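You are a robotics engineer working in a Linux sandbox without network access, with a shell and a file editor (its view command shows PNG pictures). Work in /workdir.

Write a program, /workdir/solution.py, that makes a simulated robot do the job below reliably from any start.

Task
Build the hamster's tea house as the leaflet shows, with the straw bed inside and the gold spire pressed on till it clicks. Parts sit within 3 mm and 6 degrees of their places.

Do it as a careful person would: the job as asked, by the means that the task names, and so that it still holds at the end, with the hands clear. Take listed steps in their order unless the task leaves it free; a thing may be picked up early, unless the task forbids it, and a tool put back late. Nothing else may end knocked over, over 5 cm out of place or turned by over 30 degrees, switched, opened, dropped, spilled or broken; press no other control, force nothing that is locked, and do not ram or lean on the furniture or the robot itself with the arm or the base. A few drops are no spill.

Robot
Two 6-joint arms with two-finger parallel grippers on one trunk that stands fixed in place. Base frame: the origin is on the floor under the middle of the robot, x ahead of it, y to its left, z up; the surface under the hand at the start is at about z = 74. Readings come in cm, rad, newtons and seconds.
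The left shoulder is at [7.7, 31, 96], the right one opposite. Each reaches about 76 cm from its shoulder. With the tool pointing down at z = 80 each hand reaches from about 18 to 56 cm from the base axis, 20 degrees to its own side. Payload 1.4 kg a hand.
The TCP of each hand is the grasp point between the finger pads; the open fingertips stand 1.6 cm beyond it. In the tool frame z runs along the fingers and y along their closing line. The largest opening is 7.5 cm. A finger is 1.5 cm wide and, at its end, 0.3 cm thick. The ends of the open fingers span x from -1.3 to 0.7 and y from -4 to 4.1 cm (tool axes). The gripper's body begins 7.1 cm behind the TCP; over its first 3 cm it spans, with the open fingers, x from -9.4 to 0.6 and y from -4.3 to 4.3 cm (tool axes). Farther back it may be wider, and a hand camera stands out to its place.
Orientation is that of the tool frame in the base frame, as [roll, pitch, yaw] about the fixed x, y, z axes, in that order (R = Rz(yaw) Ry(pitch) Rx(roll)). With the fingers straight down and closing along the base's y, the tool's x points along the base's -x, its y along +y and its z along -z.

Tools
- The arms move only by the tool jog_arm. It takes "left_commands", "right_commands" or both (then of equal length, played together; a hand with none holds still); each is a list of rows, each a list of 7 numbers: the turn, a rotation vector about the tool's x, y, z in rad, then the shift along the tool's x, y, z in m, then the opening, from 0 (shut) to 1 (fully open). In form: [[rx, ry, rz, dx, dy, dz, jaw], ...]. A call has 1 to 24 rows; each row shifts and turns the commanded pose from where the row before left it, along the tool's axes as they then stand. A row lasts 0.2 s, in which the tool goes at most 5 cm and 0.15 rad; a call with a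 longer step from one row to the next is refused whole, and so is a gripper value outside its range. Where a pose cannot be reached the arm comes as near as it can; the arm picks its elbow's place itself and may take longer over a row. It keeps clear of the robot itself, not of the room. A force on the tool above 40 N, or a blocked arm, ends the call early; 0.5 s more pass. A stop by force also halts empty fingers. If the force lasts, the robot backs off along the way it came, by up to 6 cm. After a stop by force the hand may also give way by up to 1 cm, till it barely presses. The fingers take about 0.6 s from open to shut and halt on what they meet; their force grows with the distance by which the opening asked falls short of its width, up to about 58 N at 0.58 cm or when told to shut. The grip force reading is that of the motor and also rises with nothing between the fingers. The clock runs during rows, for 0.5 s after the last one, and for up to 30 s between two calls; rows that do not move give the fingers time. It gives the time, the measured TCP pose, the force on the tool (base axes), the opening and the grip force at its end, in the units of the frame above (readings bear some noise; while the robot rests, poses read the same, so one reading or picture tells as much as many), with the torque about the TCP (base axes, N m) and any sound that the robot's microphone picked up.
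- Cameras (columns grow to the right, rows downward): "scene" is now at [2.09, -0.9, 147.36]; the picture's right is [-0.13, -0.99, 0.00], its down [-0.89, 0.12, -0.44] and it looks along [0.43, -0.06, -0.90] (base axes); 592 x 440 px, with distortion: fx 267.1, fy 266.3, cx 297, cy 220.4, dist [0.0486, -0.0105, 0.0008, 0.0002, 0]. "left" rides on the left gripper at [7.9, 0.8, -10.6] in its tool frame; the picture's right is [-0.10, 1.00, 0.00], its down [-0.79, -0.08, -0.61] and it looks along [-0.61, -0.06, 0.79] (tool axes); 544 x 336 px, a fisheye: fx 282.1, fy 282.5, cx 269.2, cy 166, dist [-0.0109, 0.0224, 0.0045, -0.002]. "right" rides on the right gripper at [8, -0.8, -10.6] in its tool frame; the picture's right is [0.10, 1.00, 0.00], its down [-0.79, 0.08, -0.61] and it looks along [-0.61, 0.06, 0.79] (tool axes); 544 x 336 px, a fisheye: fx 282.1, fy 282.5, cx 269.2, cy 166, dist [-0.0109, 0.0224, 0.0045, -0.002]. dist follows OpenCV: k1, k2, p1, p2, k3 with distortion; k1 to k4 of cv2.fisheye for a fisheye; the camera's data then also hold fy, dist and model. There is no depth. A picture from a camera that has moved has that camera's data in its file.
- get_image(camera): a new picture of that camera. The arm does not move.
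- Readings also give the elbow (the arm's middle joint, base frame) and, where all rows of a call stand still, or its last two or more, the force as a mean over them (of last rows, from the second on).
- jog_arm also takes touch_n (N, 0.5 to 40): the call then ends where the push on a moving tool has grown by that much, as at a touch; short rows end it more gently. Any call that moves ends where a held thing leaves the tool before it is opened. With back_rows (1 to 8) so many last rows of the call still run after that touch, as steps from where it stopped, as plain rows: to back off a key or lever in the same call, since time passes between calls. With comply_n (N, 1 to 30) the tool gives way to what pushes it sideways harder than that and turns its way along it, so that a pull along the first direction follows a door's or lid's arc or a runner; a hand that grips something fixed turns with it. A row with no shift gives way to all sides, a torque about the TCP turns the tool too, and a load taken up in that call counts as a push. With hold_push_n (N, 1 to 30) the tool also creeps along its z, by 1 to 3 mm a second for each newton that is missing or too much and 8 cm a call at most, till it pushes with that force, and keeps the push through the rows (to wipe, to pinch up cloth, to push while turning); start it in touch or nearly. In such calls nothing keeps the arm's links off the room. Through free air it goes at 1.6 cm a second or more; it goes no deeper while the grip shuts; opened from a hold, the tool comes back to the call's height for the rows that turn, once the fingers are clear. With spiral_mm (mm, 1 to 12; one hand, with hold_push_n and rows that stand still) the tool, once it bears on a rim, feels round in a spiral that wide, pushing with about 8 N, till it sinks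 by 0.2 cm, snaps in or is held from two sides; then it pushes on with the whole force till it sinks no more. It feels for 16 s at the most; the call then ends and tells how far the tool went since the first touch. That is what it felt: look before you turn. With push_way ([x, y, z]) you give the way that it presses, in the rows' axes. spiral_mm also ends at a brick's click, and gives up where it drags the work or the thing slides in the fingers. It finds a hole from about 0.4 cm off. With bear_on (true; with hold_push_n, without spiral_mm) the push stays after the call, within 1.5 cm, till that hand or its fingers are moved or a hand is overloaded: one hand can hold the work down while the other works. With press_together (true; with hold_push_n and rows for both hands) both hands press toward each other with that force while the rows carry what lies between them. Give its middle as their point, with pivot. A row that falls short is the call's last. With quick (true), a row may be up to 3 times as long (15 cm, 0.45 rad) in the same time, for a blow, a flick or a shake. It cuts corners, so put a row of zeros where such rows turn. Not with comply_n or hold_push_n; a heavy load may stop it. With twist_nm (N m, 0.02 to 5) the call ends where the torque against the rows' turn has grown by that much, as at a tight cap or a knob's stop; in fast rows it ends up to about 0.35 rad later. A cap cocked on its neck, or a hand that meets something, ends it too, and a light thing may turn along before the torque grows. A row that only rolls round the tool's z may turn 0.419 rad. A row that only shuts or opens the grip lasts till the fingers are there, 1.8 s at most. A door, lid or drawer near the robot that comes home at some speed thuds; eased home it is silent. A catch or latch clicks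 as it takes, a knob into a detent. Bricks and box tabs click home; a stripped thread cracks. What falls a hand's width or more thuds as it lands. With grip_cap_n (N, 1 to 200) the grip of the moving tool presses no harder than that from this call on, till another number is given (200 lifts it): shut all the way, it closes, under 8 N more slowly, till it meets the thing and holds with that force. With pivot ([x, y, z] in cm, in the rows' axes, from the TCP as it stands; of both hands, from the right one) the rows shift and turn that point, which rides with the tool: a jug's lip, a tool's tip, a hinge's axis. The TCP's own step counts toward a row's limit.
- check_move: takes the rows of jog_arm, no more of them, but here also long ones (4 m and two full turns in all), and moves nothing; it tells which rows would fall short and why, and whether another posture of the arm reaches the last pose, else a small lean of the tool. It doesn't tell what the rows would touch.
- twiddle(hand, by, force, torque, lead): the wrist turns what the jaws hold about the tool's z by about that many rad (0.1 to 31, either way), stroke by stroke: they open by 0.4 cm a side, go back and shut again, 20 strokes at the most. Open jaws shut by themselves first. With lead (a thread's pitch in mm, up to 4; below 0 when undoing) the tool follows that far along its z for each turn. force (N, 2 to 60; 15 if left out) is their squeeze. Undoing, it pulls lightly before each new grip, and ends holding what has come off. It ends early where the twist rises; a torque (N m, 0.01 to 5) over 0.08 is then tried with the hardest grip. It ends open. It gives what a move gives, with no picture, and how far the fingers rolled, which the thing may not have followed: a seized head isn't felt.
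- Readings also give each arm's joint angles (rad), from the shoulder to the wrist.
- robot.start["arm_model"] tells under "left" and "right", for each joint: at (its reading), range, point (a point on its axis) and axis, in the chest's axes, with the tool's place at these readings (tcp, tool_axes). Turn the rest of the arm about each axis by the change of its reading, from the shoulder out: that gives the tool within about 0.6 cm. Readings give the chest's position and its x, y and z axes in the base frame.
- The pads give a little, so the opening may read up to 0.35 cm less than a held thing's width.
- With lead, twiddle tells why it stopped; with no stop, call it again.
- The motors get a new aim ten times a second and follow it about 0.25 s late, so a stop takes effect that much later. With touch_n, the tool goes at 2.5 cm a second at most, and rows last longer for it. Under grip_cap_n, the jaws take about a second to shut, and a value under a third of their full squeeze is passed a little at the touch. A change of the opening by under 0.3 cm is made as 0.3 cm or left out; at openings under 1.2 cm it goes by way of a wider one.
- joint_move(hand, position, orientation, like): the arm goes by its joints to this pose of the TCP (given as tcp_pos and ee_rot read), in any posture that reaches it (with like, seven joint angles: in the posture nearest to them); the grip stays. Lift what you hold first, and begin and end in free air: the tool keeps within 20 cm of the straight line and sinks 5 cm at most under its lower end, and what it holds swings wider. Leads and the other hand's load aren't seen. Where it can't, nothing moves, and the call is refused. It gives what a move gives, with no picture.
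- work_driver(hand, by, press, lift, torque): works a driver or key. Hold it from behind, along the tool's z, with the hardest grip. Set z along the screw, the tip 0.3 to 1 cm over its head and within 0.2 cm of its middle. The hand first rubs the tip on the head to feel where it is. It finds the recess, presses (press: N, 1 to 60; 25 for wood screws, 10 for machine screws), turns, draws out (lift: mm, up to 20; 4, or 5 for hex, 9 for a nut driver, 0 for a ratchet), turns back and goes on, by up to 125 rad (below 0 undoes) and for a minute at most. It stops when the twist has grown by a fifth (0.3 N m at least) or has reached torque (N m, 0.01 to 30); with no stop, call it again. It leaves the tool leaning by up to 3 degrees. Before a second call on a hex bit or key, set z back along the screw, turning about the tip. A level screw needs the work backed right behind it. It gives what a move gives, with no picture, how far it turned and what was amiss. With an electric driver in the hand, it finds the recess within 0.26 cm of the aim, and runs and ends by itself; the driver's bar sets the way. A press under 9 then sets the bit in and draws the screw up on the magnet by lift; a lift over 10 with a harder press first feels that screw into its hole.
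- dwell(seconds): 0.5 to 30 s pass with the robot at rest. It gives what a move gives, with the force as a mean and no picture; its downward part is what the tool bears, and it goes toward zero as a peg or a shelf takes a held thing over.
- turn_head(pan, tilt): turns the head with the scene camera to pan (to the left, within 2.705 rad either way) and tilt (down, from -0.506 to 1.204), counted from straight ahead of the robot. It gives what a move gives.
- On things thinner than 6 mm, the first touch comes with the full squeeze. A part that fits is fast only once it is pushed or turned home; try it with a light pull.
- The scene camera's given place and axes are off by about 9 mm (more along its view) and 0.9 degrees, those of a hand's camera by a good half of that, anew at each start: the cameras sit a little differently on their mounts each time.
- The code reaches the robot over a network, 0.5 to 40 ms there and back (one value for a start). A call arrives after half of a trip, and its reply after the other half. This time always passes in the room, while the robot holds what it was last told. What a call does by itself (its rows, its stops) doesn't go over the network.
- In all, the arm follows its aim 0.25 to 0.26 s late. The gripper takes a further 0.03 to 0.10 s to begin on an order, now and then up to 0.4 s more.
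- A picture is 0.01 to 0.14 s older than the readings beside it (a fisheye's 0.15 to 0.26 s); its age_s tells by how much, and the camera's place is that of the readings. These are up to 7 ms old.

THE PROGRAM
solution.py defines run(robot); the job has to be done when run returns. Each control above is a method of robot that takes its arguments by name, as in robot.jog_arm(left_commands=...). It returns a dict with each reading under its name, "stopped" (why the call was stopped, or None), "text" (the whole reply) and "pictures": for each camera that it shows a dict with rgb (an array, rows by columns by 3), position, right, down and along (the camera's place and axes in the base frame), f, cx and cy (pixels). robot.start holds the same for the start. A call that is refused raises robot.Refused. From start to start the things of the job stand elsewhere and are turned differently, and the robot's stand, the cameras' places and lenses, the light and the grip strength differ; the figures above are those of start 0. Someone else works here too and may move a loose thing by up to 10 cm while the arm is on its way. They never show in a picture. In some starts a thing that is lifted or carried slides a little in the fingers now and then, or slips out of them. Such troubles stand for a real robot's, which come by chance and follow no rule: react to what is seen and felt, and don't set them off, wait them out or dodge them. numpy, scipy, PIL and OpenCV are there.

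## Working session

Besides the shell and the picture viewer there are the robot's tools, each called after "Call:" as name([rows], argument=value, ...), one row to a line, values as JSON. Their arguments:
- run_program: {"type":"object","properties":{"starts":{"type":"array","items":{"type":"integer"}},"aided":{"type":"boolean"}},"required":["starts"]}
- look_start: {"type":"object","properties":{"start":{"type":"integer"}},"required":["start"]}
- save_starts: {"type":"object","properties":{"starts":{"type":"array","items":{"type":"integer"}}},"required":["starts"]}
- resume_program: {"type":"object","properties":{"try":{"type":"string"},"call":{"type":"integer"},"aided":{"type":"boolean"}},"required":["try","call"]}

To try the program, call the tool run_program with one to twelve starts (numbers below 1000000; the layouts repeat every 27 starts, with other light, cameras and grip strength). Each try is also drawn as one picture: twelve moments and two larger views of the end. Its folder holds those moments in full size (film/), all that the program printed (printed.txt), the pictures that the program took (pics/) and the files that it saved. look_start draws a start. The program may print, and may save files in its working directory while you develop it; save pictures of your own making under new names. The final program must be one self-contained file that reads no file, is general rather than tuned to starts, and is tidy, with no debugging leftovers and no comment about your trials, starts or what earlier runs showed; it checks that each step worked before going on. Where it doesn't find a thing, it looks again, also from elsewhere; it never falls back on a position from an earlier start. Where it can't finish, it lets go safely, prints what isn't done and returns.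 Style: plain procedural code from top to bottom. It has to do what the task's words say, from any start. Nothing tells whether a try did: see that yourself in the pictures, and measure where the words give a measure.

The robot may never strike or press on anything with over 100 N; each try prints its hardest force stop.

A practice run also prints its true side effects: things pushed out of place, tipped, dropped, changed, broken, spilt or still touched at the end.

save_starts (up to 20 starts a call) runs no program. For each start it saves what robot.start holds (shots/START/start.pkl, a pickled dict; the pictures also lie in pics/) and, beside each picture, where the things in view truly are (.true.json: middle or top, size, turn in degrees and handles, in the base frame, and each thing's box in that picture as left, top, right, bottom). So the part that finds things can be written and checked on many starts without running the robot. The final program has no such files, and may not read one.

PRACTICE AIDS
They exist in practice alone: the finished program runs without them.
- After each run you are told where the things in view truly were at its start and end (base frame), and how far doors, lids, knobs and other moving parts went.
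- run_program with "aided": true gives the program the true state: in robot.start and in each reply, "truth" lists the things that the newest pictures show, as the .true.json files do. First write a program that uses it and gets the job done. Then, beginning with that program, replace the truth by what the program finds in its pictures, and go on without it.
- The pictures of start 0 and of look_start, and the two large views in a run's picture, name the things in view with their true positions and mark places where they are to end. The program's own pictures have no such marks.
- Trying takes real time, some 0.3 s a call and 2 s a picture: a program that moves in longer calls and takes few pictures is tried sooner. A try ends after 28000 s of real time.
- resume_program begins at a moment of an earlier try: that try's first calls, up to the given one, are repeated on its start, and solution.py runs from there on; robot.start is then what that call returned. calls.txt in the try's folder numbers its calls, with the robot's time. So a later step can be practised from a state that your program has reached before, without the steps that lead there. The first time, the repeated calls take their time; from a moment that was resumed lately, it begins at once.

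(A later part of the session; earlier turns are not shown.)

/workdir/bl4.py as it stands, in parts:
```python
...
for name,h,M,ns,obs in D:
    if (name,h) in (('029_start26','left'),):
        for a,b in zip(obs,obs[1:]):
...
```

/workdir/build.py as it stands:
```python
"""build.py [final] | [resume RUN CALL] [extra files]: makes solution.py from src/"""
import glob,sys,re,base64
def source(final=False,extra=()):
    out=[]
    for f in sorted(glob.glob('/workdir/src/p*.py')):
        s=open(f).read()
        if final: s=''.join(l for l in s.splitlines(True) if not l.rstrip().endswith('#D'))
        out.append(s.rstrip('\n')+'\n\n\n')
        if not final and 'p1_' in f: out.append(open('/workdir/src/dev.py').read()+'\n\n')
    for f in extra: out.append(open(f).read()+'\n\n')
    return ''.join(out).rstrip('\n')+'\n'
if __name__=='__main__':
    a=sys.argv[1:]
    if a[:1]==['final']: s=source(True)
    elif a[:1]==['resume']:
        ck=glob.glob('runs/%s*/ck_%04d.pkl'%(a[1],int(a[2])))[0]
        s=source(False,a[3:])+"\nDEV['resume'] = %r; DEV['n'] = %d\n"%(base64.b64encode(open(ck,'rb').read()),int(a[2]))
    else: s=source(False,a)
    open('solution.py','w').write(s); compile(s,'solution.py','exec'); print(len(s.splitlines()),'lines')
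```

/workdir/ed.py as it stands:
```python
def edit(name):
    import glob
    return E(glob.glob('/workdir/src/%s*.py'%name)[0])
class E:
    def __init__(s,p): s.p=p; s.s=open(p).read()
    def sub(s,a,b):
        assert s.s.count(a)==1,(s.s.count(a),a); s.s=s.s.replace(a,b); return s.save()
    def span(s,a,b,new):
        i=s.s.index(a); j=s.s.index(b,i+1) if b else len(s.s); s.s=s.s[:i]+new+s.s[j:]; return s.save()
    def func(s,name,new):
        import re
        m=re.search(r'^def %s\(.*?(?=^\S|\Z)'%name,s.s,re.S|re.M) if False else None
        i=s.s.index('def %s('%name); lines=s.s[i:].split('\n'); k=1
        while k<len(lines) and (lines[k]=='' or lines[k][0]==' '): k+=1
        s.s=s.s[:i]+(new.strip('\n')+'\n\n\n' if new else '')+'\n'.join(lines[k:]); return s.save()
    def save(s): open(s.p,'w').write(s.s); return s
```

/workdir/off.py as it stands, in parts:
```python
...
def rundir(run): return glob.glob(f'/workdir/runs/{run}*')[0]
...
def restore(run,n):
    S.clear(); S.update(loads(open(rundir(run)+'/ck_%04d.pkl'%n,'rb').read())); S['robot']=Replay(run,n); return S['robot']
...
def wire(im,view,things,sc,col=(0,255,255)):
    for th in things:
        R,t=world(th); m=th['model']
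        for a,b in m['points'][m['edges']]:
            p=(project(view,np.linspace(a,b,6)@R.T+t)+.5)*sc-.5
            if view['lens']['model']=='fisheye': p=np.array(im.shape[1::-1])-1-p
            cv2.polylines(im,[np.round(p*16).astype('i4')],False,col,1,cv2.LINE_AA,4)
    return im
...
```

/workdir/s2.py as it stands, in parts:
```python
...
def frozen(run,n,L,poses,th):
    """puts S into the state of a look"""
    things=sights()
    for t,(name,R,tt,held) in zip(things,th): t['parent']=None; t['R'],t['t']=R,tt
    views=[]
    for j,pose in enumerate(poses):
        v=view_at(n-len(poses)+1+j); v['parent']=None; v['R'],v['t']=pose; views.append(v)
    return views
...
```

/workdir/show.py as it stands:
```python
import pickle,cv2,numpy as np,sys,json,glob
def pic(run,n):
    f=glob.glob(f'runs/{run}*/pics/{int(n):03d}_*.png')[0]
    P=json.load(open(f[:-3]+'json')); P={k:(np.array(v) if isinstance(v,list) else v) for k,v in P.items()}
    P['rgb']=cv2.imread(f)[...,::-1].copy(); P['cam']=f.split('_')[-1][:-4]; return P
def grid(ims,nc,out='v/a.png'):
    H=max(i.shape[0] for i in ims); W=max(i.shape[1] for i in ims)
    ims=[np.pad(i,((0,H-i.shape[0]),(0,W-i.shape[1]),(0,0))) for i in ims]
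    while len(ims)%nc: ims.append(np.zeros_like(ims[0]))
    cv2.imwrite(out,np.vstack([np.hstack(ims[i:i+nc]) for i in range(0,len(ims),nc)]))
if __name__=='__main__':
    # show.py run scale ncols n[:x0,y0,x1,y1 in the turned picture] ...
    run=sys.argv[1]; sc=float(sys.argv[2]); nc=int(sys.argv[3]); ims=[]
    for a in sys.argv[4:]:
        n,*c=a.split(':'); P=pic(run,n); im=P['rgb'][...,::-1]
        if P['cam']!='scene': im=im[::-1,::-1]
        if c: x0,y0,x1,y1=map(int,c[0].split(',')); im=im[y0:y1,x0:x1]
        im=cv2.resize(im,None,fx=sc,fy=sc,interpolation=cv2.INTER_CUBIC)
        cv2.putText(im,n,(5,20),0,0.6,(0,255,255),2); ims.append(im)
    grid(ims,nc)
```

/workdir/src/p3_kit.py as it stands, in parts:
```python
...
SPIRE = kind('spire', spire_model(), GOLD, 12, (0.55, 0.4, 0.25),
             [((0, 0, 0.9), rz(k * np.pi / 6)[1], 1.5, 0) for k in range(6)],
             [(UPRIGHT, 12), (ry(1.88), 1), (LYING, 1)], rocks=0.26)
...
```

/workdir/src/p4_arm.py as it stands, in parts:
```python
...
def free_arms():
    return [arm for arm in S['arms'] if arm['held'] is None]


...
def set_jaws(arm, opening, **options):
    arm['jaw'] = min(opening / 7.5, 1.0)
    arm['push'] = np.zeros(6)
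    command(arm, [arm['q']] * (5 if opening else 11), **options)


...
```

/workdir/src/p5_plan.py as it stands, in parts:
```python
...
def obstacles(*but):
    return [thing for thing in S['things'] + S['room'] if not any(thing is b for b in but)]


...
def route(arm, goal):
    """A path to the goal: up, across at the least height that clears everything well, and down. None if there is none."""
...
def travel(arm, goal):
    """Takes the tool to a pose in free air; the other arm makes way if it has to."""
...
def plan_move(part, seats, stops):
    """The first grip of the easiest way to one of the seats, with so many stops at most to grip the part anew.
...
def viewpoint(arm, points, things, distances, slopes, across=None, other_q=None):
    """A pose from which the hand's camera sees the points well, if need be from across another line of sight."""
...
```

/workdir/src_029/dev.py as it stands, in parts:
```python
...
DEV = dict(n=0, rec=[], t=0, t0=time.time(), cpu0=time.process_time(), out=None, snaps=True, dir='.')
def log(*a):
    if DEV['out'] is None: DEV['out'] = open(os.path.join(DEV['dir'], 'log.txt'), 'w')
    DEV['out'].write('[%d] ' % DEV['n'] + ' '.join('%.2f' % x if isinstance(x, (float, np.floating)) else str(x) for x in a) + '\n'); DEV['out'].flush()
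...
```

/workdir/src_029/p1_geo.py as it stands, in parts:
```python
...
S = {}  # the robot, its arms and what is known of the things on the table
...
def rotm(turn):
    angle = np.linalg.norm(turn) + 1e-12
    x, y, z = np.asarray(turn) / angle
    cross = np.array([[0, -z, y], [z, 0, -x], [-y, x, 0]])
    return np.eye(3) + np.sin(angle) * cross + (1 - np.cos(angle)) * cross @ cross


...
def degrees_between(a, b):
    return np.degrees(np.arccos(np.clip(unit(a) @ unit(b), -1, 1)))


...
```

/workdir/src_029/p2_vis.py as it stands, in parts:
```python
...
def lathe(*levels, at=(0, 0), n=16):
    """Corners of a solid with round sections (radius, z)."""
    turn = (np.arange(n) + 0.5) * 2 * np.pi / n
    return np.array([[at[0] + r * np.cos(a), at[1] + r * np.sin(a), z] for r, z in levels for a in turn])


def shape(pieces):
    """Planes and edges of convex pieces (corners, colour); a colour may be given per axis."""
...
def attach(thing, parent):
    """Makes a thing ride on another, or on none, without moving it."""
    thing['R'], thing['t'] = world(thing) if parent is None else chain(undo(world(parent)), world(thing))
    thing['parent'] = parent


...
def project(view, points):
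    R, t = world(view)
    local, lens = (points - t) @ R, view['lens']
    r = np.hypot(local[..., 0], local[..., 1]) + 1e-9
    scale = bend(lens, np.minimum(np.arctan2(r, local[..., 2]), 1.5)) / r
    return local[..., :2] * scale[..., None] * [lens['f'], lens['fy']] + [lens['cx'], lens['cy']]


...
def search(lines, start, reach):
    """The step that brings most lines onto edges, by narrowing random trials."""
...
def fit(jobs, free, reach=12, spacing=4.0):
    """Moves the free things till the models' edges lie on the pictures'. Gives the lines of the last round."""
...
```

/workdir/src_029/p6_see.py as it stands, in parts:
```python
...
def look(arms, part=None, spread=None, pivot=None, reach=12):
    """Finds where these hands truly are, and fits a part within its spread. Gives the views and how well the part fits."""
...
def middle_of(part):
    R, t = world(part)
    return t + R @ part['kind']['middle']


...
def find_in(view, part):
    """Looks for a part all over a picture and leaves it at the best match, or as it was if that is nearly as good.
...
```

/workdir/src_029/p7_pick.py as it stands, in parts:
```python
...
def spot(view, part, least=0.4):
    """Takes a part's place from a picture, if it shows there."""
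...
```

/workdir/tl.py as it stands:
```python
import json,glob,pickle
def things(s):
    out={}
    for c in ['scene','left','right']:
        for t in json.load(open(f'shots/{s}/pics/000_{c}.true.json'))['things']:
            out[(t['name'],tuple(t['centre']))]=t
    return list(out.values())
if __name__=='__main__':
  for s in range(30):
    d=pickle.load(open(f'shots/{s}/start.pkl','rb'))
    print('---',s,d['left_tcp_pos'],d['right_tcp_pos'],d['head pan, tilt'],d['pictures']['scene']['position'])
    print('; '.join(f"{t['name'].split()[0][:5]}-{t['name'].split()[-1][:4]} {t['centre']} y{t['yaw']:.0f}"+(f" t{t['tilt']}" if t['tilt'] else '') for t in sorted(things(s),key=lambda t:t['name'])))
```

```bash
cd /workdir && cat s2.py | head -40; cat zp.py; sed -n 125,335p src/p2_vis.py
```

```text
# refits of the held spire's first looks, with and without the mirror-aware map
from off import *
import re
def frozen(run,n,L,poses,th):
    """puts S into the state of a look"""
    things=sights()
    for t,(name,R,tt,held) in zip(things,th): t['parent']=None; t['R'],t['t']=R,tt
    views=[]
    for j,pose in enumerate(poses):
        v=view_at(n-len(poses)+1+j); v['parent']=None; v['R'],v['t']=pose; views.append(v)
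    return views
if __name__=='__main__':
  for d in sorted(glob.glob('runs/028_*')):
    run=d.split('/')[1]; cks=sorted(glob.glob(d+'/ck_*')); restore(run,int(cks[0][-8:-4])); L=pickle.load(open(d+'/looks.pkl','rb'))
    txt=open(d+'/log.txt').read().split('\n'); firsts={}; armed=False
    for l in txt:
        if re.match(r'\[\d+\] gap 1\.[34]',l): armed=True
        m=re.match(r'\[(\d+)\]   part spire (\S+) \[(.*?)\]',l)
        if m and armed: firsts[int(m[1])]=(float(m[2]),np.array(m[3].split(),float)); armed=False
    p=S['parts']['spire'][0]; idx=[t is p for t in sights()].index(True)
    for n,poses,th,gain in L:
        if n in firsts and th[idx][3]:
            S['gain']=dict(gain); views=frozen(run,n,L,poses,th)
            arm=min(S['arms'],key=lambda a:np.linalg.norm(a['fingers'][0]['t']-p['t']))
            tool=node(arm['body'][2]['R'],arm['body'][2]['t']); attach(p,tool)
            st=firsts[n][1]; turn=rotm(-st[3:]/57); R0=turn@p['R']; t0=Z+turn@(p['t']-st[:3]-Z)
            out=[]
            for mode in (0,1):
                if mode:
                    for v in views: v['maps'][GOLD]=np.maximum(v['maps'][GOLD],v['maps'][HAND])
                p['R'],p['t']=R0,t0
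                sh=fit_widening(p,views,[p],leeway((.2,.04,.2),(.8,4,.8)),Z,12,3,(1,2.5)); s=p['prior'][3]@p['step']
                out.append('%.2f dx %5.2f dz %5.2f sw %5.1f (sd %.1f)'%(sh,s[0],s[2],s[4]*57,np.sqrt(p['cover'][4,4])*57))
            print(run[9:],n,len(views),'tilt in hand %4.0f'%degrees_between(R0[:,2],-Z),'|',out[0],'|',out[1],flush=True)
# zp.py RUN name half scale ncols calls...: raw crops round a part with its wire, from looks.pkl
from off import *
run,name,h,sc,nc=sys.argv[1:6]; h=int(h); sc=int(sc)
cks=sorted(glob.glob(rundir(run)+'/ck_*')); restore(run,int(cks[0][-8:-4])); L=pickle.load(open(rundir(run)+'/looks.pkl','rb'))
ims=[]; key,*k=name.split(':'); p=S['parts'][key][int(k[0]) if k else 0]; idx=[t is p for t in sights()].index(True)
for n,poses,th,gain in L:
    if str(n) in sys.argv[6:]:
        for j,pose in enumerate(poses):
            m=n-len(poses)+1+j; v=view_at(m); v['parent']=None; v['R'],v['t']=pose
            q=node(th[idx][1],th[idx][2],p['model']); c=project(v,q['t']+q['R']@p['kind']['middle']).astype(int)
            im=np.clip(v['rgb'],0,255).astype('u1')[...,::-1]
            if v['lens']['model']=='fisheye': im=im[::-1,::-1]; c=np.array(im.shape[1::-1])-1-c
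            im=cv2.resize((255*(im/255.)**0.8).astype('u1'),None,fx=sc,fy=sc,interpolation=cv2.INTER_CUBIC)
            for w in ((0,1) if os.environ.get('W') else (0,)):
                a=wire(im.copy(),v,[q],sc) if w else im
                a=np.pad(a,((h*sc,)*2,(h*sc,)*2,(0,0)))[max(c[1],0)*sc:(max(c[1],0)+2*h)*sc,max(c[0],0)*sc:(max(c[0],0)+2*h)*sc].copy()
                cv2.putText(a,str(m),(5,20),0,0.6,(0,255,255),2); ims.append(a)
grid(ims,int(nc))
    lens = view['lens']
    flat = (np.asarray(pixels, float) - [lens['cx'], lens['cy']]) / [lens['f'], lens['fy']]
    r = np.hypot(flat[..., 0], flat[..., 1]) + 1e-9
    table = np.linspace(0, 1.5 if lens['model'] == 'fisheye' else 1.1, 600)
    angle = np.interp(r, bend(lens, table), table)
    local = np.concatenate([flat * (np.sin(angle) / r)[..., None], np.cos(angle)[..., None]], -1)
    return local @ world(view)[0].T


def inside(view, pixels, margin=3):
    rows, columns = view['rgb'].shape[:2]
    return ((pixels >= margin) & (pixels <= [columns - 1 - margin, rows - 1 - margin])).all(-1)


def lookup(image, pixels):
    pixels = pixels.astype(np.float32)
    return cv2.remap(image, pixels[..., 0], pixels[..., 1], cv2.INTER_LINEAR, borderMode=cv2.BORDER_REPLICATE)


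def ramp(value, zero, one):
    return np.clip((value - zero) / (one - zero), 0, 1)


def colour_maps(rgb):
    """How well each pixel fits each of the kit's colours, from 0 to 1."""
    r, g, b = np.moveaxis(cv2.GaussianBlur(rgb, (0, 0), 0.7), 2, 0)
    warm, blue, light = np.log((r + 8) / (g + 8)), np.log((b + 8) / (g + 8)), np.maximum(r, g)
    maps = np.zeros((HAND + 1,) + r.shape, np.float32)
    maps[GREEN] = ramp(warm, -0.07, -0.18) * ramp(blue, -0.62, -0.45)
    maps[WOOD] = ramp(warm, -0.06, 0.03) * ramp(warm, 0.62, 0.42) * ramp(blue, -0.12, -0.25) * ramp(light, 35, 75)
    maps[RED] = ramp(warm, 0.5, 0.9)
    maps[DARK] = ramp(light, 100, 45) * (1 - maps[GREEN])
    maps[GREY] = ramp(np.abs(warm - 0.04), 0.25, 0.13) * ramp(np.abs(blue), 0.35, 0.2) * ramp(light, 190, 150)
    maps[GOLD] = ramp(-blue - warm, 0.4, 0.68) * np.maximum(ramp(warm, 0.1, 0.2), ramp(blue, -0.7, -1.05)) * ramp(warm, 0.8, 0.6)
    maps[STRAW] = ramp(blue, -0.45, -0.65) * ramp(warm + 0.35 * blue, -0.04, -0.12) * ramp(warm, -0.25, -0.12)
    maps[BROWN] = ramp(warm, 0.3, 0.5) * ramp(warm, 1.2, 0.9)
    maps[MOSS] = ramp(warm, -0.15, -0.35) * ramp(blue, -0.35, -0.55)
    maps[WHITE] = ramp(blue, -0.22, -0.12) * ramp(light, 100, 140)
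    maps[HAND] = ramp(light, 105, 70) * ramp(warm, -0.25, -0.1) * ramp(warm, 0.7, 0.5)
    return maps


# ---------------------------------------------------------------- fitting edges

def outline(view, things, wanted, spacing=4.0):
    """Points on the visible edges of the wanted things, with their normals in the picture and the colours beside them."""
    eye, parts = world(view)[1], []
    for number, thing in enumerate(things):
        if not any(thing is w for w in wanted):
            continue
        R, t = world(thing)
        m = thing['model']
        a, b = (m['points'][m['edges'][:, k]] @ R.T + t for k in (0, 1))
        facing = np.einsum('ekc,ec->ek', m['sides'] @ R.T, eye - a) > 0
        sharp = (m['sides'][:, 0] * m['sides'][:, 1]).sum(1) < 0.88
        seen = np.flatnonzero(facing.any(1) & (sharp | ~facing.all(1)))
        curve = project(view, a[seen, None] + (b - a)[seen, None] * np.linspace(0, 1, 5)[:, None])
        length = np.linalg.norm(np.diff(curve, axis=1), axis=2).sum(1)
        count = np.where(length > 1.5, np.clip(np.round(length / spacing), 1, 60), 0).astype(int)
        edge = np.repeat(seen, count)
        share = (np.arange(count.sum()) - np.repeat(np.cumsum(count) - count, count) + 0.5) / np.repeat(count, count)
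        parts.append((a[edge] + (b - a)[edge] * share[:, None], (b - a)[edge], np.full(len(edge), number), edge, share))
    point, along, number, edge, share = (np.concatenate(column) for column in zip(*parts))
    pixel = project(view, point)
    tangent = project(view, point + along * 1e-3) - pixel
    tangent /= np.linalg.norm(tangent, axis=1)[:, None] + 1e-12
    lines = dict(point=point, number=number, edge=edge, share=share, pixel=pixel, normal=tangent[:, ::-1] * [1, -1])
    lines = {key: value[inside(view, pixel, 4)] for key, value in lines.items()}
    steps = np.array([-0.4, 0.4, -1.8, 1.8, -4.5, 4.5])
    probes = lines['pixel'][:, None] + lines['normal'][:, None] * steps[:, None]
    far, colour, normal, which = cast(things, eye, rays_of(view, probes.reshape(-1, 2)))
    far, colour, which = (v.reshape(-1, 6) for v in (far, colour, which))
    normal = normal.reshape(-1, 6, 3)
    depth = np.linalg.norm(lines['point'] - eye, axis=1)[:, None]
    own = (which[:, :2] == lines['number'][:, None]) & (np.abs(far[:, :2] - depth) < 0.25 + 0.01 * depth)
    differ = ((colour[:, 0] != colour[:, 1]) | ((normal[:, 0] * normal[:, 1]).sum(1) < 0.88)
              | (np.abs(far[:, 0] - far[:, 1]) > 0.5))
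    keep = own.any(1) & (far[:, :2] > depth - 0.6).all(1) & differ & (colour[:, :2] == colour[:, 2:4]).all(1)
    keep &= (colour != HAND).all(1) | (own & (colour[:, :2] == HAND)).any(1)
    lines['colour'] = colour[:, :2]
    return {key: value[keep] for key, value in lines.items()}


def edge_scores(view, lines, reach):
    """For each line, how much each half-pixel step along it looks like its edge, and the edge's finer place there."""
    steps = np.arange(-2 * reach - 4, 2 * reach + 5) / 2
    normal = lines['normal'][:, None]
    pixels = lines['pixel'][:, None] + normal * steps[:, None]
    profile = sum(lookup(view['rgb'], pixels + normal[..., ::-1] * [k, -k]) for k in (-1, 0, 1)) / 3
    profile = gaussian_filter1d(profile, 1.0, axis=1)
    slope = np.linalg.norm(profile[:, 2:] - profile[:, :-2], axis=2)
    before, here, after = slope[:, 2:-4], slope[:, 3:-3], slope[:, 4:-2]
    finer = steps[4:-4] + 0.25 * np.clip((before - after) / np.minimum(before - 2 * here + after, -1e-6), -1, 1)
    strength = ramp(here / (profile[:, 4:-4].max(2) + 25), 0.03, 0.16) * (here >= before) * (here > after)
    change = np.zeros_like(here)
    for colour in range(1, HAND + 1):
        for side, sign in ((0, 1), (1, -1)):
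            i = np.flatnonzero(lines['colour'][:, side] == colour)
            if len(i):
                fits = lookup(view['maps'][colour], pixels[i])
                change[i] += sign * (fits[:, :-8] - fits[:, 8:])
    change[(lines['colour'] != ANY).all(1)] *= 0.65
    change[lines['colour'][:, 0] == lines['colour'][:, 1]] = 0.15
    return strength * np.clip(change, 0, 1) * inside(view, pixels[:, 4:-4], 2), finer


def leeway(shift, turn):
    """The spread of a pose that may be off by so many cm and degrees along each axis."""
    return np.diag(np.r_[np.broadcast_to(shift, 3), np.radians(np.broadcast_to(turn, 3))])


def loosen(thing, spread, pivot):
    """Lets a fit move a thing within a spread round a pivot, both given in its parent's frame."""
    thing['prior'], thing['step'] = (thing['R'], thing['t'], np.array(pivot, float), spread), np.zeros(6)
    thing['cover'] = spread @ spread.T
    return thing


def set_step(thing, step):
    R, t, pivot, spread = thing['prior']
    move = spread @ step
    turn = rotm(move[3:])
    thing['step'], thing['R'], thing['t'] = step, turn @ R, pivot + turn @ (t - pivot) + move[:3]


def carries(carrier, thing):
    return thing is not None and (thing is carrier or carries(carrier, thing['parent']))


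def line_slopes(view, things, lines, free):
    """How far each line's edge moves in the picture for a step of each free thing."""
    pull = np.stack([((project(view, lines['point'] + 1e-3 * axis) - lines['pixel']) * lines['normal']).sum(1)
                     for axis in np.eye(3)], 1) * 1e3
    blocks = []
    for mover in free:
        R, t = world(mover['parent'] or node())
        _, _, pivot, spread = mover['prior']
        sign = np.array([carries(mover, thing) for thing in things], float)[lines['number']] - carries(mover, view)
        lever = lines['point'] - t - R @ (pivot + spread[:3] @ mover['step'])
        blocks.append(sign[:, None] * np.hstack([pull @ R, np.cross(lever, pull) @ R]) @ spread)
    return np.hstack(blocks)


def gather(jobs, free, reach, spacing):
    """Edge evidence of all jobs (view, things in it, things to use)."""
    found = []
    for job, (view, things, wanted) in enumerate(jobs):
        lines = outline(view, things, wanted, spacing)
        if len(lines['point']):
            lines['score'], lines['finer'] = edge_scores(view, lines, reach)
            lines['slopes'] = line_slopes(view, things, lines, free)
            lines['job'] = np.full(len(lines['point']), job)
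            found.append(lines)
    return {key: np.concatenate([lines[key] for lines in found]) for key in found[0]} if found else None


def search(lines, start, reach):
    """The step that brings most lines onto edges, by narrowing random trials."""
    dice = np.random.default_rng(0)
    pick = dice.permutation(np.flatnonzero(lines['colour'][:, 0] != lines['colour'][:, 1]))[:500]
    if len(pick) < 6:
        return np.zeros_like(start)
    slopes, rows = lines['slopes'][pick], np.arange(len(pick))
    size = len(start)
    mean = np.zeros(size)
    cover = np.linalg.inv(np.eye(size) + slopes.T @ slopes / len(pick) / (0.45 * reach) ** 2)
    for blur in np.geomspace(max(reach / 5, 1.5), 1.0, 6):
        smooth = np.pad(gaussian_filter1d(lines['score'][pick], 2 * blur, axis=1, mode='constant'), ((0, 0), (1, 1)))
        smooth = np.minimum(smooth * 5 * blur, 1)
        trials = mean + dice.standard_normal((900, size)) @ np.linalg.cholesky(cover + 1e-9 * np.eye(size)).T
        at = np.clip(np.round(2 * (trials @ slopes.T + reach)) + 1, 0, smooth.shape[1] - 1).astype(int)
        merit = smooth[rows, at].mean(1) - 0.004 * ((trials + start) ** 2).sum(1)
        best = trials[np.argsort(-merit)[:45]]
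        mean, cover = best.mean(0), 1.2 * np.cov(best.T) + 0.03 * cover
    return mean


def settle(lines, start, step, widths):
    """Weighted least squares onto the nearest good edge of each line."""
    slopes, rows = lines['slopes'], np.arange(len(lines['slopes']))
    for width in widths:
        miss = lines['finer'] - (slopes @ step)[:, None]
        weight = lines['score'] / (1 + (miss / width) ** 2) ** 2
        best = weight.argmax(1)
        weight = weight[rows, best] / max(width, 0.8) ** 2
        firm = slopes.T @ (slopes * weight[:, None]) + np.eye(len(start))
        step = np.linalg.solve(firm, slopes.T @ (weight * lines['finer'][rows, best]) - start)
    lines['miss'] = lines['finer'][rows, best] - slopes @ step
    lines['weight'] = weight
    lines['met'] = (lines['score'][rows, best] > 0.2) & (np.abs(lines['miss']) < 1.2)
    lines['clear'] = lines['colour'][:, 0] != lines['colour'][:, 1]
    return step, firm


def fit(jobs, free, reach=12, spacing=4.0):
    """Moves the free things till the models' edges lie on the pictures'. Gives the lines of the last round."""
    lines = None
    for span in [r for r in (reach, reach // 2) if r > 5] + [4, 3]:
        lines = gather(jobs, free, span, spacing if span < 5 else 1.5 * spacing)
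        if lines is None:
            break
        start = np.concatenate([thing['step'] for thing in free])
        step = search(lines, start, span) if span > 5 else np.zeros_like(start)
        step, firm = settle(lines, start, step, (2.5, 2, 1.5, 1.5) if span > 3 else (1.2, 1.0, 0.8, 0.8))
        cover = np.linalg.inv(firm)
        for k, thing in enumerate(free):
            set_step(thing, (start + step)[6 * k:6 * k + 6])
            thing['cover'] = thing['prior'][3] @ cover[6 * k:6 * k + 6, 6 * k:6 * k + 6] @ thing['prior'][3].T
    return lines
```

```bash
cd /workdir && cat > s4.py <<'EOF'
# side looks at the lying spire: raw crop, and wires of the best fit for each rest
from off import *
from s2 import frozen
import s2, re
cases=[('029_start16',942),('029_start17',1024),('029_start26',1083),('029_start90',1244),('029_start14',1141),('029_start62',1146),('029_start62',1099),('029_start90',1299)]
ims=[]
for run,n in cases:
    cks=sorted(glob.glob(rundir(run)+'/ck_*')); s2.restore(run,int(cks[0][-8:-4])); L=pickle.load(open(rundir(run)+'/looks.pkl','rb'))
    _,poses,th,gain=[l for l in L if l[0]==n][0]; S['gain']=dict(gain)
    v=frozen(run,n,L,poses,th)[0]; p=S['parts']['spire'][0]
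    m=re.search(r'\[%d\] find spire \S+ t \[(.*?)\] r \[(.*?)\]'%n,open(rundir(run)+'/log.txt').read())
    p['t'],p['R']=np.array(m[1].split(),float),rotm(np.radians(np.array(m[2].split(),float)))
    h,sc=26,6; c=project(v,middle_of(p)).astype(int); im=np.clip(v['rgb'],0,255).astype('u1')[::-1,::-1,::-1]; c=np.array(im.shape[1::-1])-1-c
    im=cv2.resize((255*(im/255.)**0.8).astype('u1'),None,fx=sc,fy=sc,interpolation=cv2.INTER_CUBIC)
    for w in (0,1):
        a=wire(im.copy(),v,[p],sc) if w else im
        a=np.pad(a,((h*sc,)*2,(h*sc,)*2,(0,0)))[c[1]*sc:(c[1]+2*h)*sc,c[0]*sc:(c[0]+2*h)*sc].copy()
        cv2.putText(a,'%s %d %.0f'%(run[9:],n,degrees_between(p['R'][:,2],Z)),(5,20),0,0.6,(0,255,255),2); ims.append(a)
grid(ims,4)
EOF
python3 s4.py
```

```text
(no output)
```

View /workdir/v/a.png

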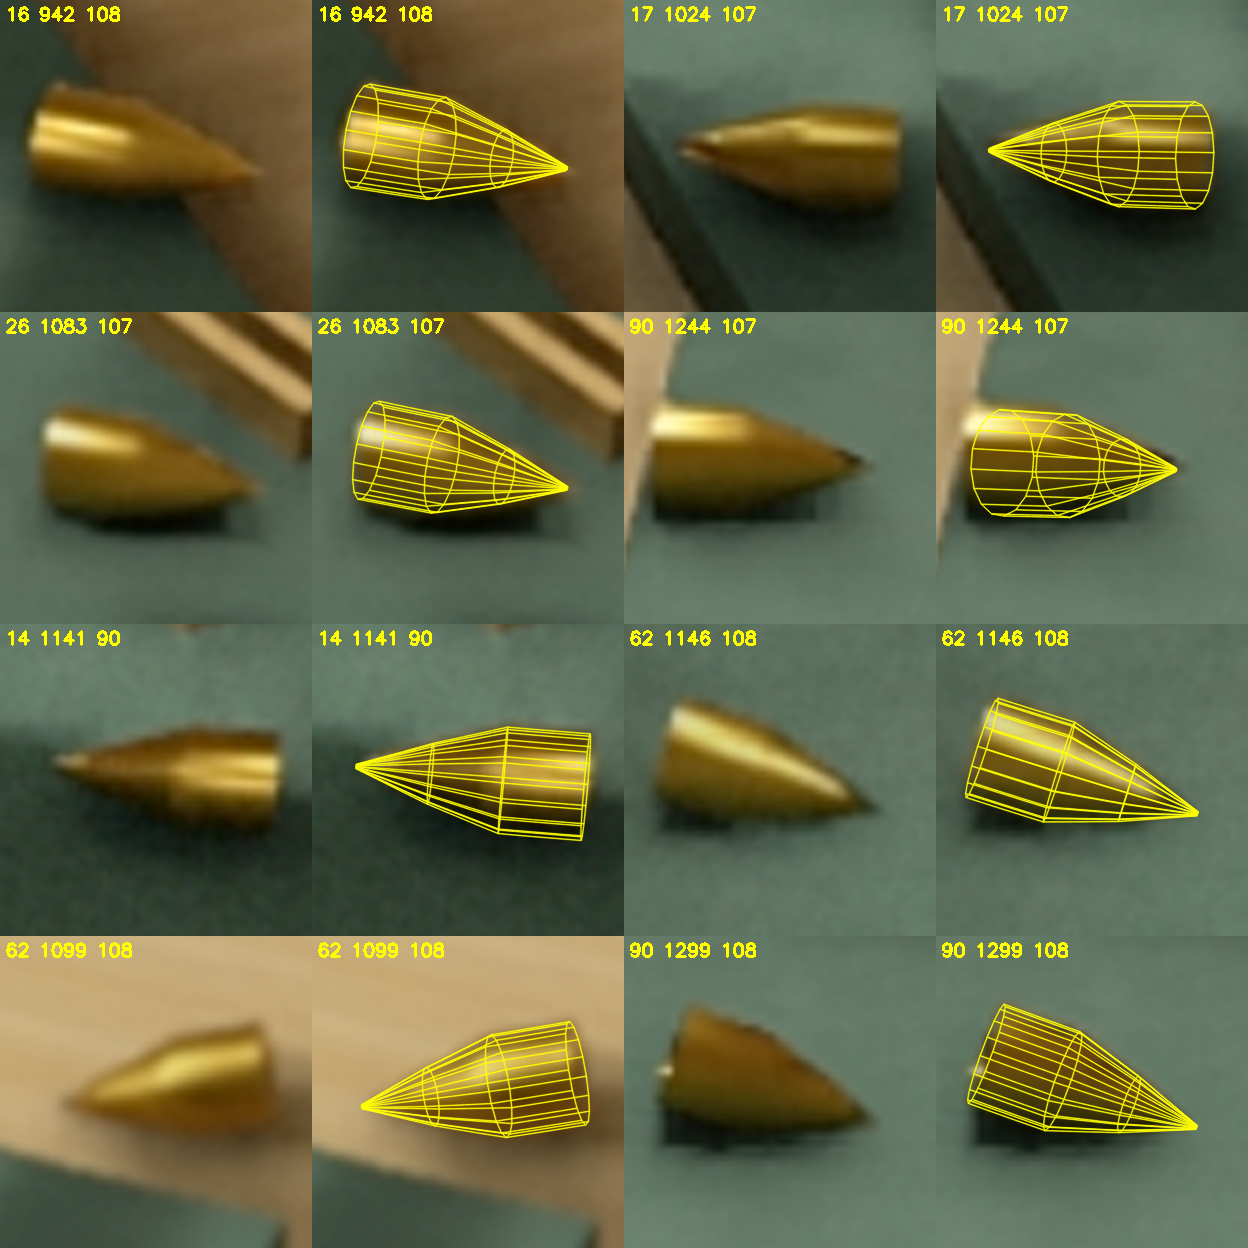

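```bash
cd /workdir && cat > e1.py <<'EOF'
from ed import edit
p6=edit('p6')
p6.sub('''def find_in(view, part):
    """Looks for a part all over a picture and leaves it at the best match, or as it was if that is nearly as good.
    Tells how good the match is (0 to 1)."""''','''def find_in(view, part, earlier):
    """Looks for a part all over a picture and leaves it at the best match, or as it was if that is nearly as good.
    Its edges have to fit the earlier views too. Tells how good the match is (0 to 1)."""''')
p6.sub("lines = fit([(view, things + [part], [part])], [part], reach, 2.5)","lines = fit([(one, things + [part], [part]) for one in (view, *earlier)], [part], reach, 2.5)")
p7=edit('p7')
p7.sub("def spot(view, part, least=0.4):","def spot(view, part, least=0.4, earlier=()):").sub("find_in(view, part) > least","find_in(view, part, earlier) > least")
p7.func('glance','''
def view_of(part, point, slopes=(75, 60, 45), across=None):
    """A view of a point of the table from a free hand, or None. It keeps its place when the hand moves on."""
    for arm in sorted(free_arms(), key=lambda arm: -arm['side'] * point[1]):
        pose = viewpoint(arm, point + lathe((2, 0.5), n=6), obstacles(part), (24, 28, 33), slopes, across)
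        if pose is not None and route(arm, pose) is not None:
            travel(arm, pose)
            set_jaws(arm, 7.5)
            view = look([arm])[0][0]
            attach(view, None)
            return view
    return None


def glance(part, point, again=True):
    """Looks for a part near a point; one that shows only at the picture's side gets a second look."""
    view = view_of(part, point)
    if view is None or not spot(view, part, 0.45):
        return False
    return not again or np.linalg.norm(middle_of(part) - point) < 7 or glance(part, middle_of(part), False)


def size_up(part):
    """Looks at a lying spire from its side and from above: one line of sight does not tell whether its tip is down."""
    views = [view_of(part, middle_of(part), slopes, part['R'][:, 2]) for slopes in ((25, 35, 45), (85, 75, 65))]
    return None not in views and spot(views[1], part, 0.45, views[:1])
''')
p7.span("        thorough, axis = attempt == 0","        plan = plan_move(part, seats, 2)",'''        thorough = not size_up(part) if part['kind'] is SPIRE and part['R'][2, 2] < 0.9 else attempt == 0
''')
EOF
python3 e1.py; cat > s5.py <<'EOF'
from off import *
from s2 import frozen
import s2, re
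for d in sorted(glob.glob('runs/029_*')):
    run=d.split('/')[1]; txt=open(d+'/log.txt').read()
    if 'step 14' not in txt: continue
    txt=txt[txt.index('step 14'):]
    cks=sorted(glob.glob(d+'/ck_*')); s2.restore(run,int(cks[0][-8:-4])); L=pickle.load(open(d+'/looks.pkl','rb')); ns=[l[0] for l in L]
    done=0
    for m in re.finditer(r'\[(\d+)\] find spire \S+ t \[(.*?)\] r \[(.*?)\]\n\[\d+\] plan',txt):
        n=int(m[1]); t,R=np.array(m[2].split(),float),rotm(np.radians(np.array(m[3].split(),float)))
        if R[2,2]>0.9 or done>=3: continue
        done+=1
        k=ns.index(n); vs=[]
        for l in (L[k],L[k+1]):
            S['gain']=dict(l[3]); vs.append(frozen(run,l[0],L,l[1],l[2])[0])
        p=S['parts']['spire'][0]; p['R'],p['t']=R,t; out=[]
        for a,b in ((1,0),(0,1)):
            p['R'],p['t']=R,t; DEV['out']=io.StringIO()
            merit=find_in(vs[a],p,[vs[b]]); g={}
            for x in re.finditer(r'guess spire \[.*?\] \S+ (\S+) t \[.*?\] r \[(.*?)\]',DEV['out'].getvalue()):
                tilt=degrees_between(rotm(np.radians(np.array(x[2].split(),float)))[:,2],Z); key=int(round(tilt/18)*18); g[key]=max(g.get(key,0),float(x[1]))
            out.append('%.0f %s'%(degrees_between(p['R'][:,2],Z),g))
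        print(run[9:],n,'single %.0f'%degrees_between(R[:,2],Z),'angle %.0f'%degrees_between(vs[0]['t']-t,vs[1]['t']-t),'|',' | '.join(out),flush=True)
EOF
timeout 570 python3 s5.py
```

```text
14 1141 single 90 angle 63 | 90 {90: 0.88, 108: 0.74, 0: 0.52} | 90 {90: 0.85, 108: 0.65}
15 1171 single 90 angle 78 | 90 {90: 0.93, 108: 0.56, 0: 0.43} | 90 {90: 0.85, 108: 0.59}
16 942 single 108 angle 50 | 108 {108: 0.71, 0: 0.41} | 108 {108: 0.68}
16 952 single 106 angle 63 | 108 {108: 0.72, 0: 0.4} | 106 {108: 0.66}
16 962 single 105 angle 62 | 107 {108: 0.74, 0: 0.39} | 105 {108: 0.65}
17 1024 single 107 angle 52 | 90 {108: 0.75, 90: 0.77} | 90 {108: 0.74, 90: 0.78}
17 1035 single 107 angle 55 | 90 {108: 0.77, 90: 0.8} | 90 {108: 0.75, 90: 0.81}
17 1046 single 108 angle 63 | 90 {108: 0.74, 90: 0.77} | 90 {108: 0.65, 90: 0.69}
20 1135 single 90 angle 64 | 90 {90: 0.84, 108: 0.57, 0: 0.45} | 90 {90: 0.72, 108: 0.53}
23 1153 single 108 angle 76 | 108 {108: 0.56, 90: 0.45, 0: 0.34} | 108 {108: 0.46, 90: 0.39, 0: 0.2}
23 1165 single 108 angle 79 | 108 {108: 0.4, 90: 0.32} | 108 {108: 0.83, 90: 0.62}
23 1217 single 107 angle 50 | 108 {108: 0.75, 90: 0.67, 0: 0.49} | 108 {108: 0.76, 90: 0.61}
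25 984 single 90 angle 48 | 90 {90: 0.8, 108: 0.69, 0: 0.5} | 90 {90: 0.75, 108: 0.58}
25 1048 single 90 angle 44 | 90 {90: 0.82, 108: 0.7, 0: 0.48} | 90 {90: 0.78, 108: 0.62, 0: 0.4}
25 1120 single 90 angle 47 | 90 {90: 0.7, 0: 0.54, 108: 0.6} | 90 {90: 0.72, 108: 0.43}
26 1083 single 107 angle 51 | 107 {108: 0.73, 90: 0.67, 0: 0.43} | 107 {108: 0.56, 90: 0.37, 0: 0.27}
26 1093 single 107 angle 47 | 107 {108: 0.78, 90: 0.67, 0: 0.5} | 107 {108: 0.56, 90: 0.4, 0: 0.34}
26 1103 single 107 angle 47 | 107 {108: 0.82, 90: 0.67, 0: 0.46} | 107 {108: 0.59, 90: 0.42, 0: 0.33}
62 1099 single 108 angle 64 | 108 {108: 0.76, 90: 0.66, 0: 0.45} | 108 {108: 0.71, 90: 0.44}
62 1146 single 108 angle 62 | 108 {108: 0.83, 90: 0.64, 0: 0.53} | 108 {108: 0.71, 90: 0.5}
62 1187 single 108 angle 65 | 108 {108: 0.83, 90: 0.67, 0: 0.48} | 108 {108: 0.71, 90: 0.5}
90 1244 single 107 angle 46 | 90 {108: 0.65, 90: 0.77, 0: 0.36} | 90 {108: 0.6, 90: 0.73}
90 1254 single 90 angle 65 | 90 {90: 0.85, 108: 0.67, 0: 0.61} | 90 {90: 0.79, 108: 0.54}
90 1299 single 108 angle 59 | 108 {108: 0.91, 90: 0.76, 0: 0.46} | 108 {108: 0.87, 90: 0.68}
```

```bash
cd /workdir && ls && wc -l src/*.py && cat build.py && cat lim.py && cat src/p1_geo.py
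```

```text
T.pkl
V.pkl
an10.py
an11.py
an12.py
an13.py
an14.py
an4.py
an5.py
an6.py
an7.py
an8.py
an9.py
b1.py
b2.py
b3.py
b4.py
b5.py
b6.py
b7.py
bl.py
bl2.py
bl3.py
bl4.py
build.py
c1.py
e1.py
e2.py
e3.py
e4.py
e5.py
e6.py
e7.py
e8.py
e9.py
ed.py
exlib.py
f1.py
f2.py
f3.py
fake.py
head.py
kin.py
kin2.py
lab.py
last.py
lay.py
lg.sh
lim.py
log.pkl
log.txt
m1.py
m2.py
mj.py
mkck.py
mod.py
mont.py
mot.py
off.py
ov.py
par.py
pf.py
pf2.py
pics
plot.py
pr.py
q1.py
q2.py
q3.py
reach.py
rect.py
runs
s1.py
s2.py
s3.py
s4.py
s5.py
shots
show.py
sm.sh
solution.py
sp.py
src
src_018
src_024
src_028
src_029
src_old1
start0
t1.py
t10.py
t11.py
t12.py
t13.py
t14.py
t15.py
t16.py
t17.py
t18.py
t19.py
t2.py
t20.py
t3.py
t4.py
t5.py
t6.py
t7.py
t8.py
t9.py
tl.py
top.py
tri.py
v
vis.py
w1.py
w2.py
w3.py
x1.py
x2.py
x3.py
x4.py
x5.py
x6.py
zm.py
zp.py
    70 src/dev.py
   100 src/p1_geo.py
   335 src/p2_vis.py
   161 src/p3_kit.py
   242 src/p4_arm.py
   385 src/p5_plan.py
   280 src/p6_see.py
   175 src/p7_pick.py
   227 src/p8_place.py
   203 src/p9_job.py
  2178 total
"""build.py [final] | [resume RUN CALL] [extra files]: makes solution.py from src/"""
import glob,sys,re,base64
def source(final=False,extra=()):
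    out=[]
    for f in sorted(glob.glob('/workdir/src/p*.py')):
        s=open(f).read()
        if final: s=''.join(l for l in s.splitlines(True) if not l.rstrip().endswith('#D'))
        out.append(s.rstrip('\n')+'\n\n\n')
        if not final and 'p1_' in f: out.append(open('/workdir/src/dev.py').read()+'\n\n')
    for f in extra: out.append(open(f).read()+'\n\n')
    return ''.join(out).rstrip('\n')+'\n'
if __name__=='__main__':
    a=sys.argv[1:]
    if a[:1]==['final']: s=source(True)
    elif a[:1]==['resume']:
        ck=glob.glob('runs/%s*/ck_%04d.pkl'%(a[1],int(a[2])))[0]
        s=source(False,a[3:])+"\nDEV['resume'] = %r; DEV['n'] = %d\n"%(base64.b64encode(open(ck,'rb').read()),int(a[2]))
    else: s=source(False,a)
    open('solution.py','w').write(s); compile(s,'solution.py','exec'); print(len(s.splitlines()),'lines')
DEV['limit'] = 12000
"""Builds the hamster's tea house.

Lengths are in cm. The board's frame has its origin on the mat under the middle of the house's floor, x away from
the robot and z up. Cameras and parts are located by fitting the edges of the kit's solids to the pictures.
"""
import cv2
import numpy as np
from scipy.ndimage import gaussian_filter1d
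from scipy.spatial import ConvexHull
from scipy.spatial.distance import cdist
from scipy.spatial.transform import Rotation

X, Y, Z = np.eye(3)
DOWN = np.diag([-1.0, 1, -1])
S = {}  # the robot, its arms and what is known of the things on the table


# ---------------------------------------------------------------- turns and the arms' geometry

def rotm(turn):
    angle = np.linalg.norm(turn) + 1e-12
    x, y, z = np.asarray(turn) / angle
    cross = np.array([[0, -z, y], [z, 0, -x], [-y, x, 0]])
    return np.eye(3) + np.sin(angle) * cross + (1 - np.cos(angle)) * cross @ cross


def rotv(R):
    return Rotation.from_matrix(R).as_rotvec()


def rx(a):
    return np.array([[1, 0, 0], [0, np.cos(a), -np.sin(a)], [0, np.sin(a), np.cos(a)]])


def ry(a):
    return np.array([[np.cos(a), 0, np.sin(a)], [0, 1, 0], [-np.sin(a), 0, np.cos(a)]])


def rz(a):
    return np.array([[np.cos(a), -np.sin(a), 0], [np.sin(a), np.cos(a), 0], [0, 0, 1]])


def unit(vector):
    return vector / (np.linalg.norm(vector) + 1e-12)


def degrees_between(a, b):
    return np.degrees(np.arccos(np.clip(unit(a) @ unit(b), -1, 1)))


def chain(outer, inner):
    """The pose (R, t) that is `inner` in the frame of `outer`."""
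    return outer[0] @ inner[0], inner[1] @ outer[0].T + outer[1]


def undo(pose):
    return pose[0].T, -pose[0].T @ pose[1]


def lifted(pose, height):
    return pose[0], pose[1] + height * Z


UPPER, FORE, CRANK, WRIST, TIP = 26.4, np.hypot(24.5, 6), np.arctan2(6, 24.5), 7.4, np.array([4.4, 0, 16.63])
Q_LOW = np.array([-2.5, -1.5, 0.45, -1.53, -1.5, -2.05])
Q_HIGH = np.array([2.5, 2.05, 3.0, 1.53, 1.5, 2.05])


def links(q):
    """Shoulder, elbow, the two wrist joints and the TCP from the arm's foot, with the wrist's and the tool's axes."""
    pan = rz(q[0])
    shoulder = 2 * pan[:, 0]
    elbow = shoulder + UPPER * pan @ ry(q[1])[:, 2]
    pitch_joint = elbow + FORE * pan @ ry(q[1] + q[2] - CRANK)[:, 2]
    wrist = pan @ ry(q[1] + q[2] + q[3] - np.pi)
    yaw_joint = pitch_joint - WRIST * wrist[:, 2]
    R = wrist @ rx(q[4]) @ rz(q[5]) @ DOWN
    return shoulder, elbow, pitch_joint, yaw_joint, yaw_joint + R @ TIP, wrist, R


def forward(q):
    *_, t, _, R = links(q)
    return R, t


def inverse(R, t):
    """Joint angles for a tool pose, or for many, and how much farther the arm could stretch."""
    x, y, z = (t - R @ TIP).T
    pan, turn = np.arctan2(y, x), (R @ DOWN).T
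    ahead, aside = np.cos(pan) * turn[:, 0] + np.sin(pan) * turn[:, 1], np.cos(pan) * turn[:, 1] - np.sin(pan) * turn[:, 0]
    pitch = np.arctan2(ahead[2], turn[2, 2])
    out, up = np.hypot(x, y) - 2 + WRIST * np.sin(pitch), z + WRIST * np.cos(pitch)
    span = np.hypot(out, up)
    elbow = np.arccos(np.clip((span ** 2 - UPPER ** 2 - FORE ** 2) / (2 * UPPER * FORE), -1, 1))
    lean = np.arctan2(out, up) - np.arctan2(FORE * np.sin(elbow), UPPER + FORE * np.cos(elbow))
    q = [pan, lean, elbow + CRANK, pitch + np.pi - lean - elbow - CRANK,
         -np.arcsin(np.clip(aside[2], -1, 1)), np.arctan2(aside[0], aside[1])]
    return np.array(q).T, UPPER + FORE - span
```

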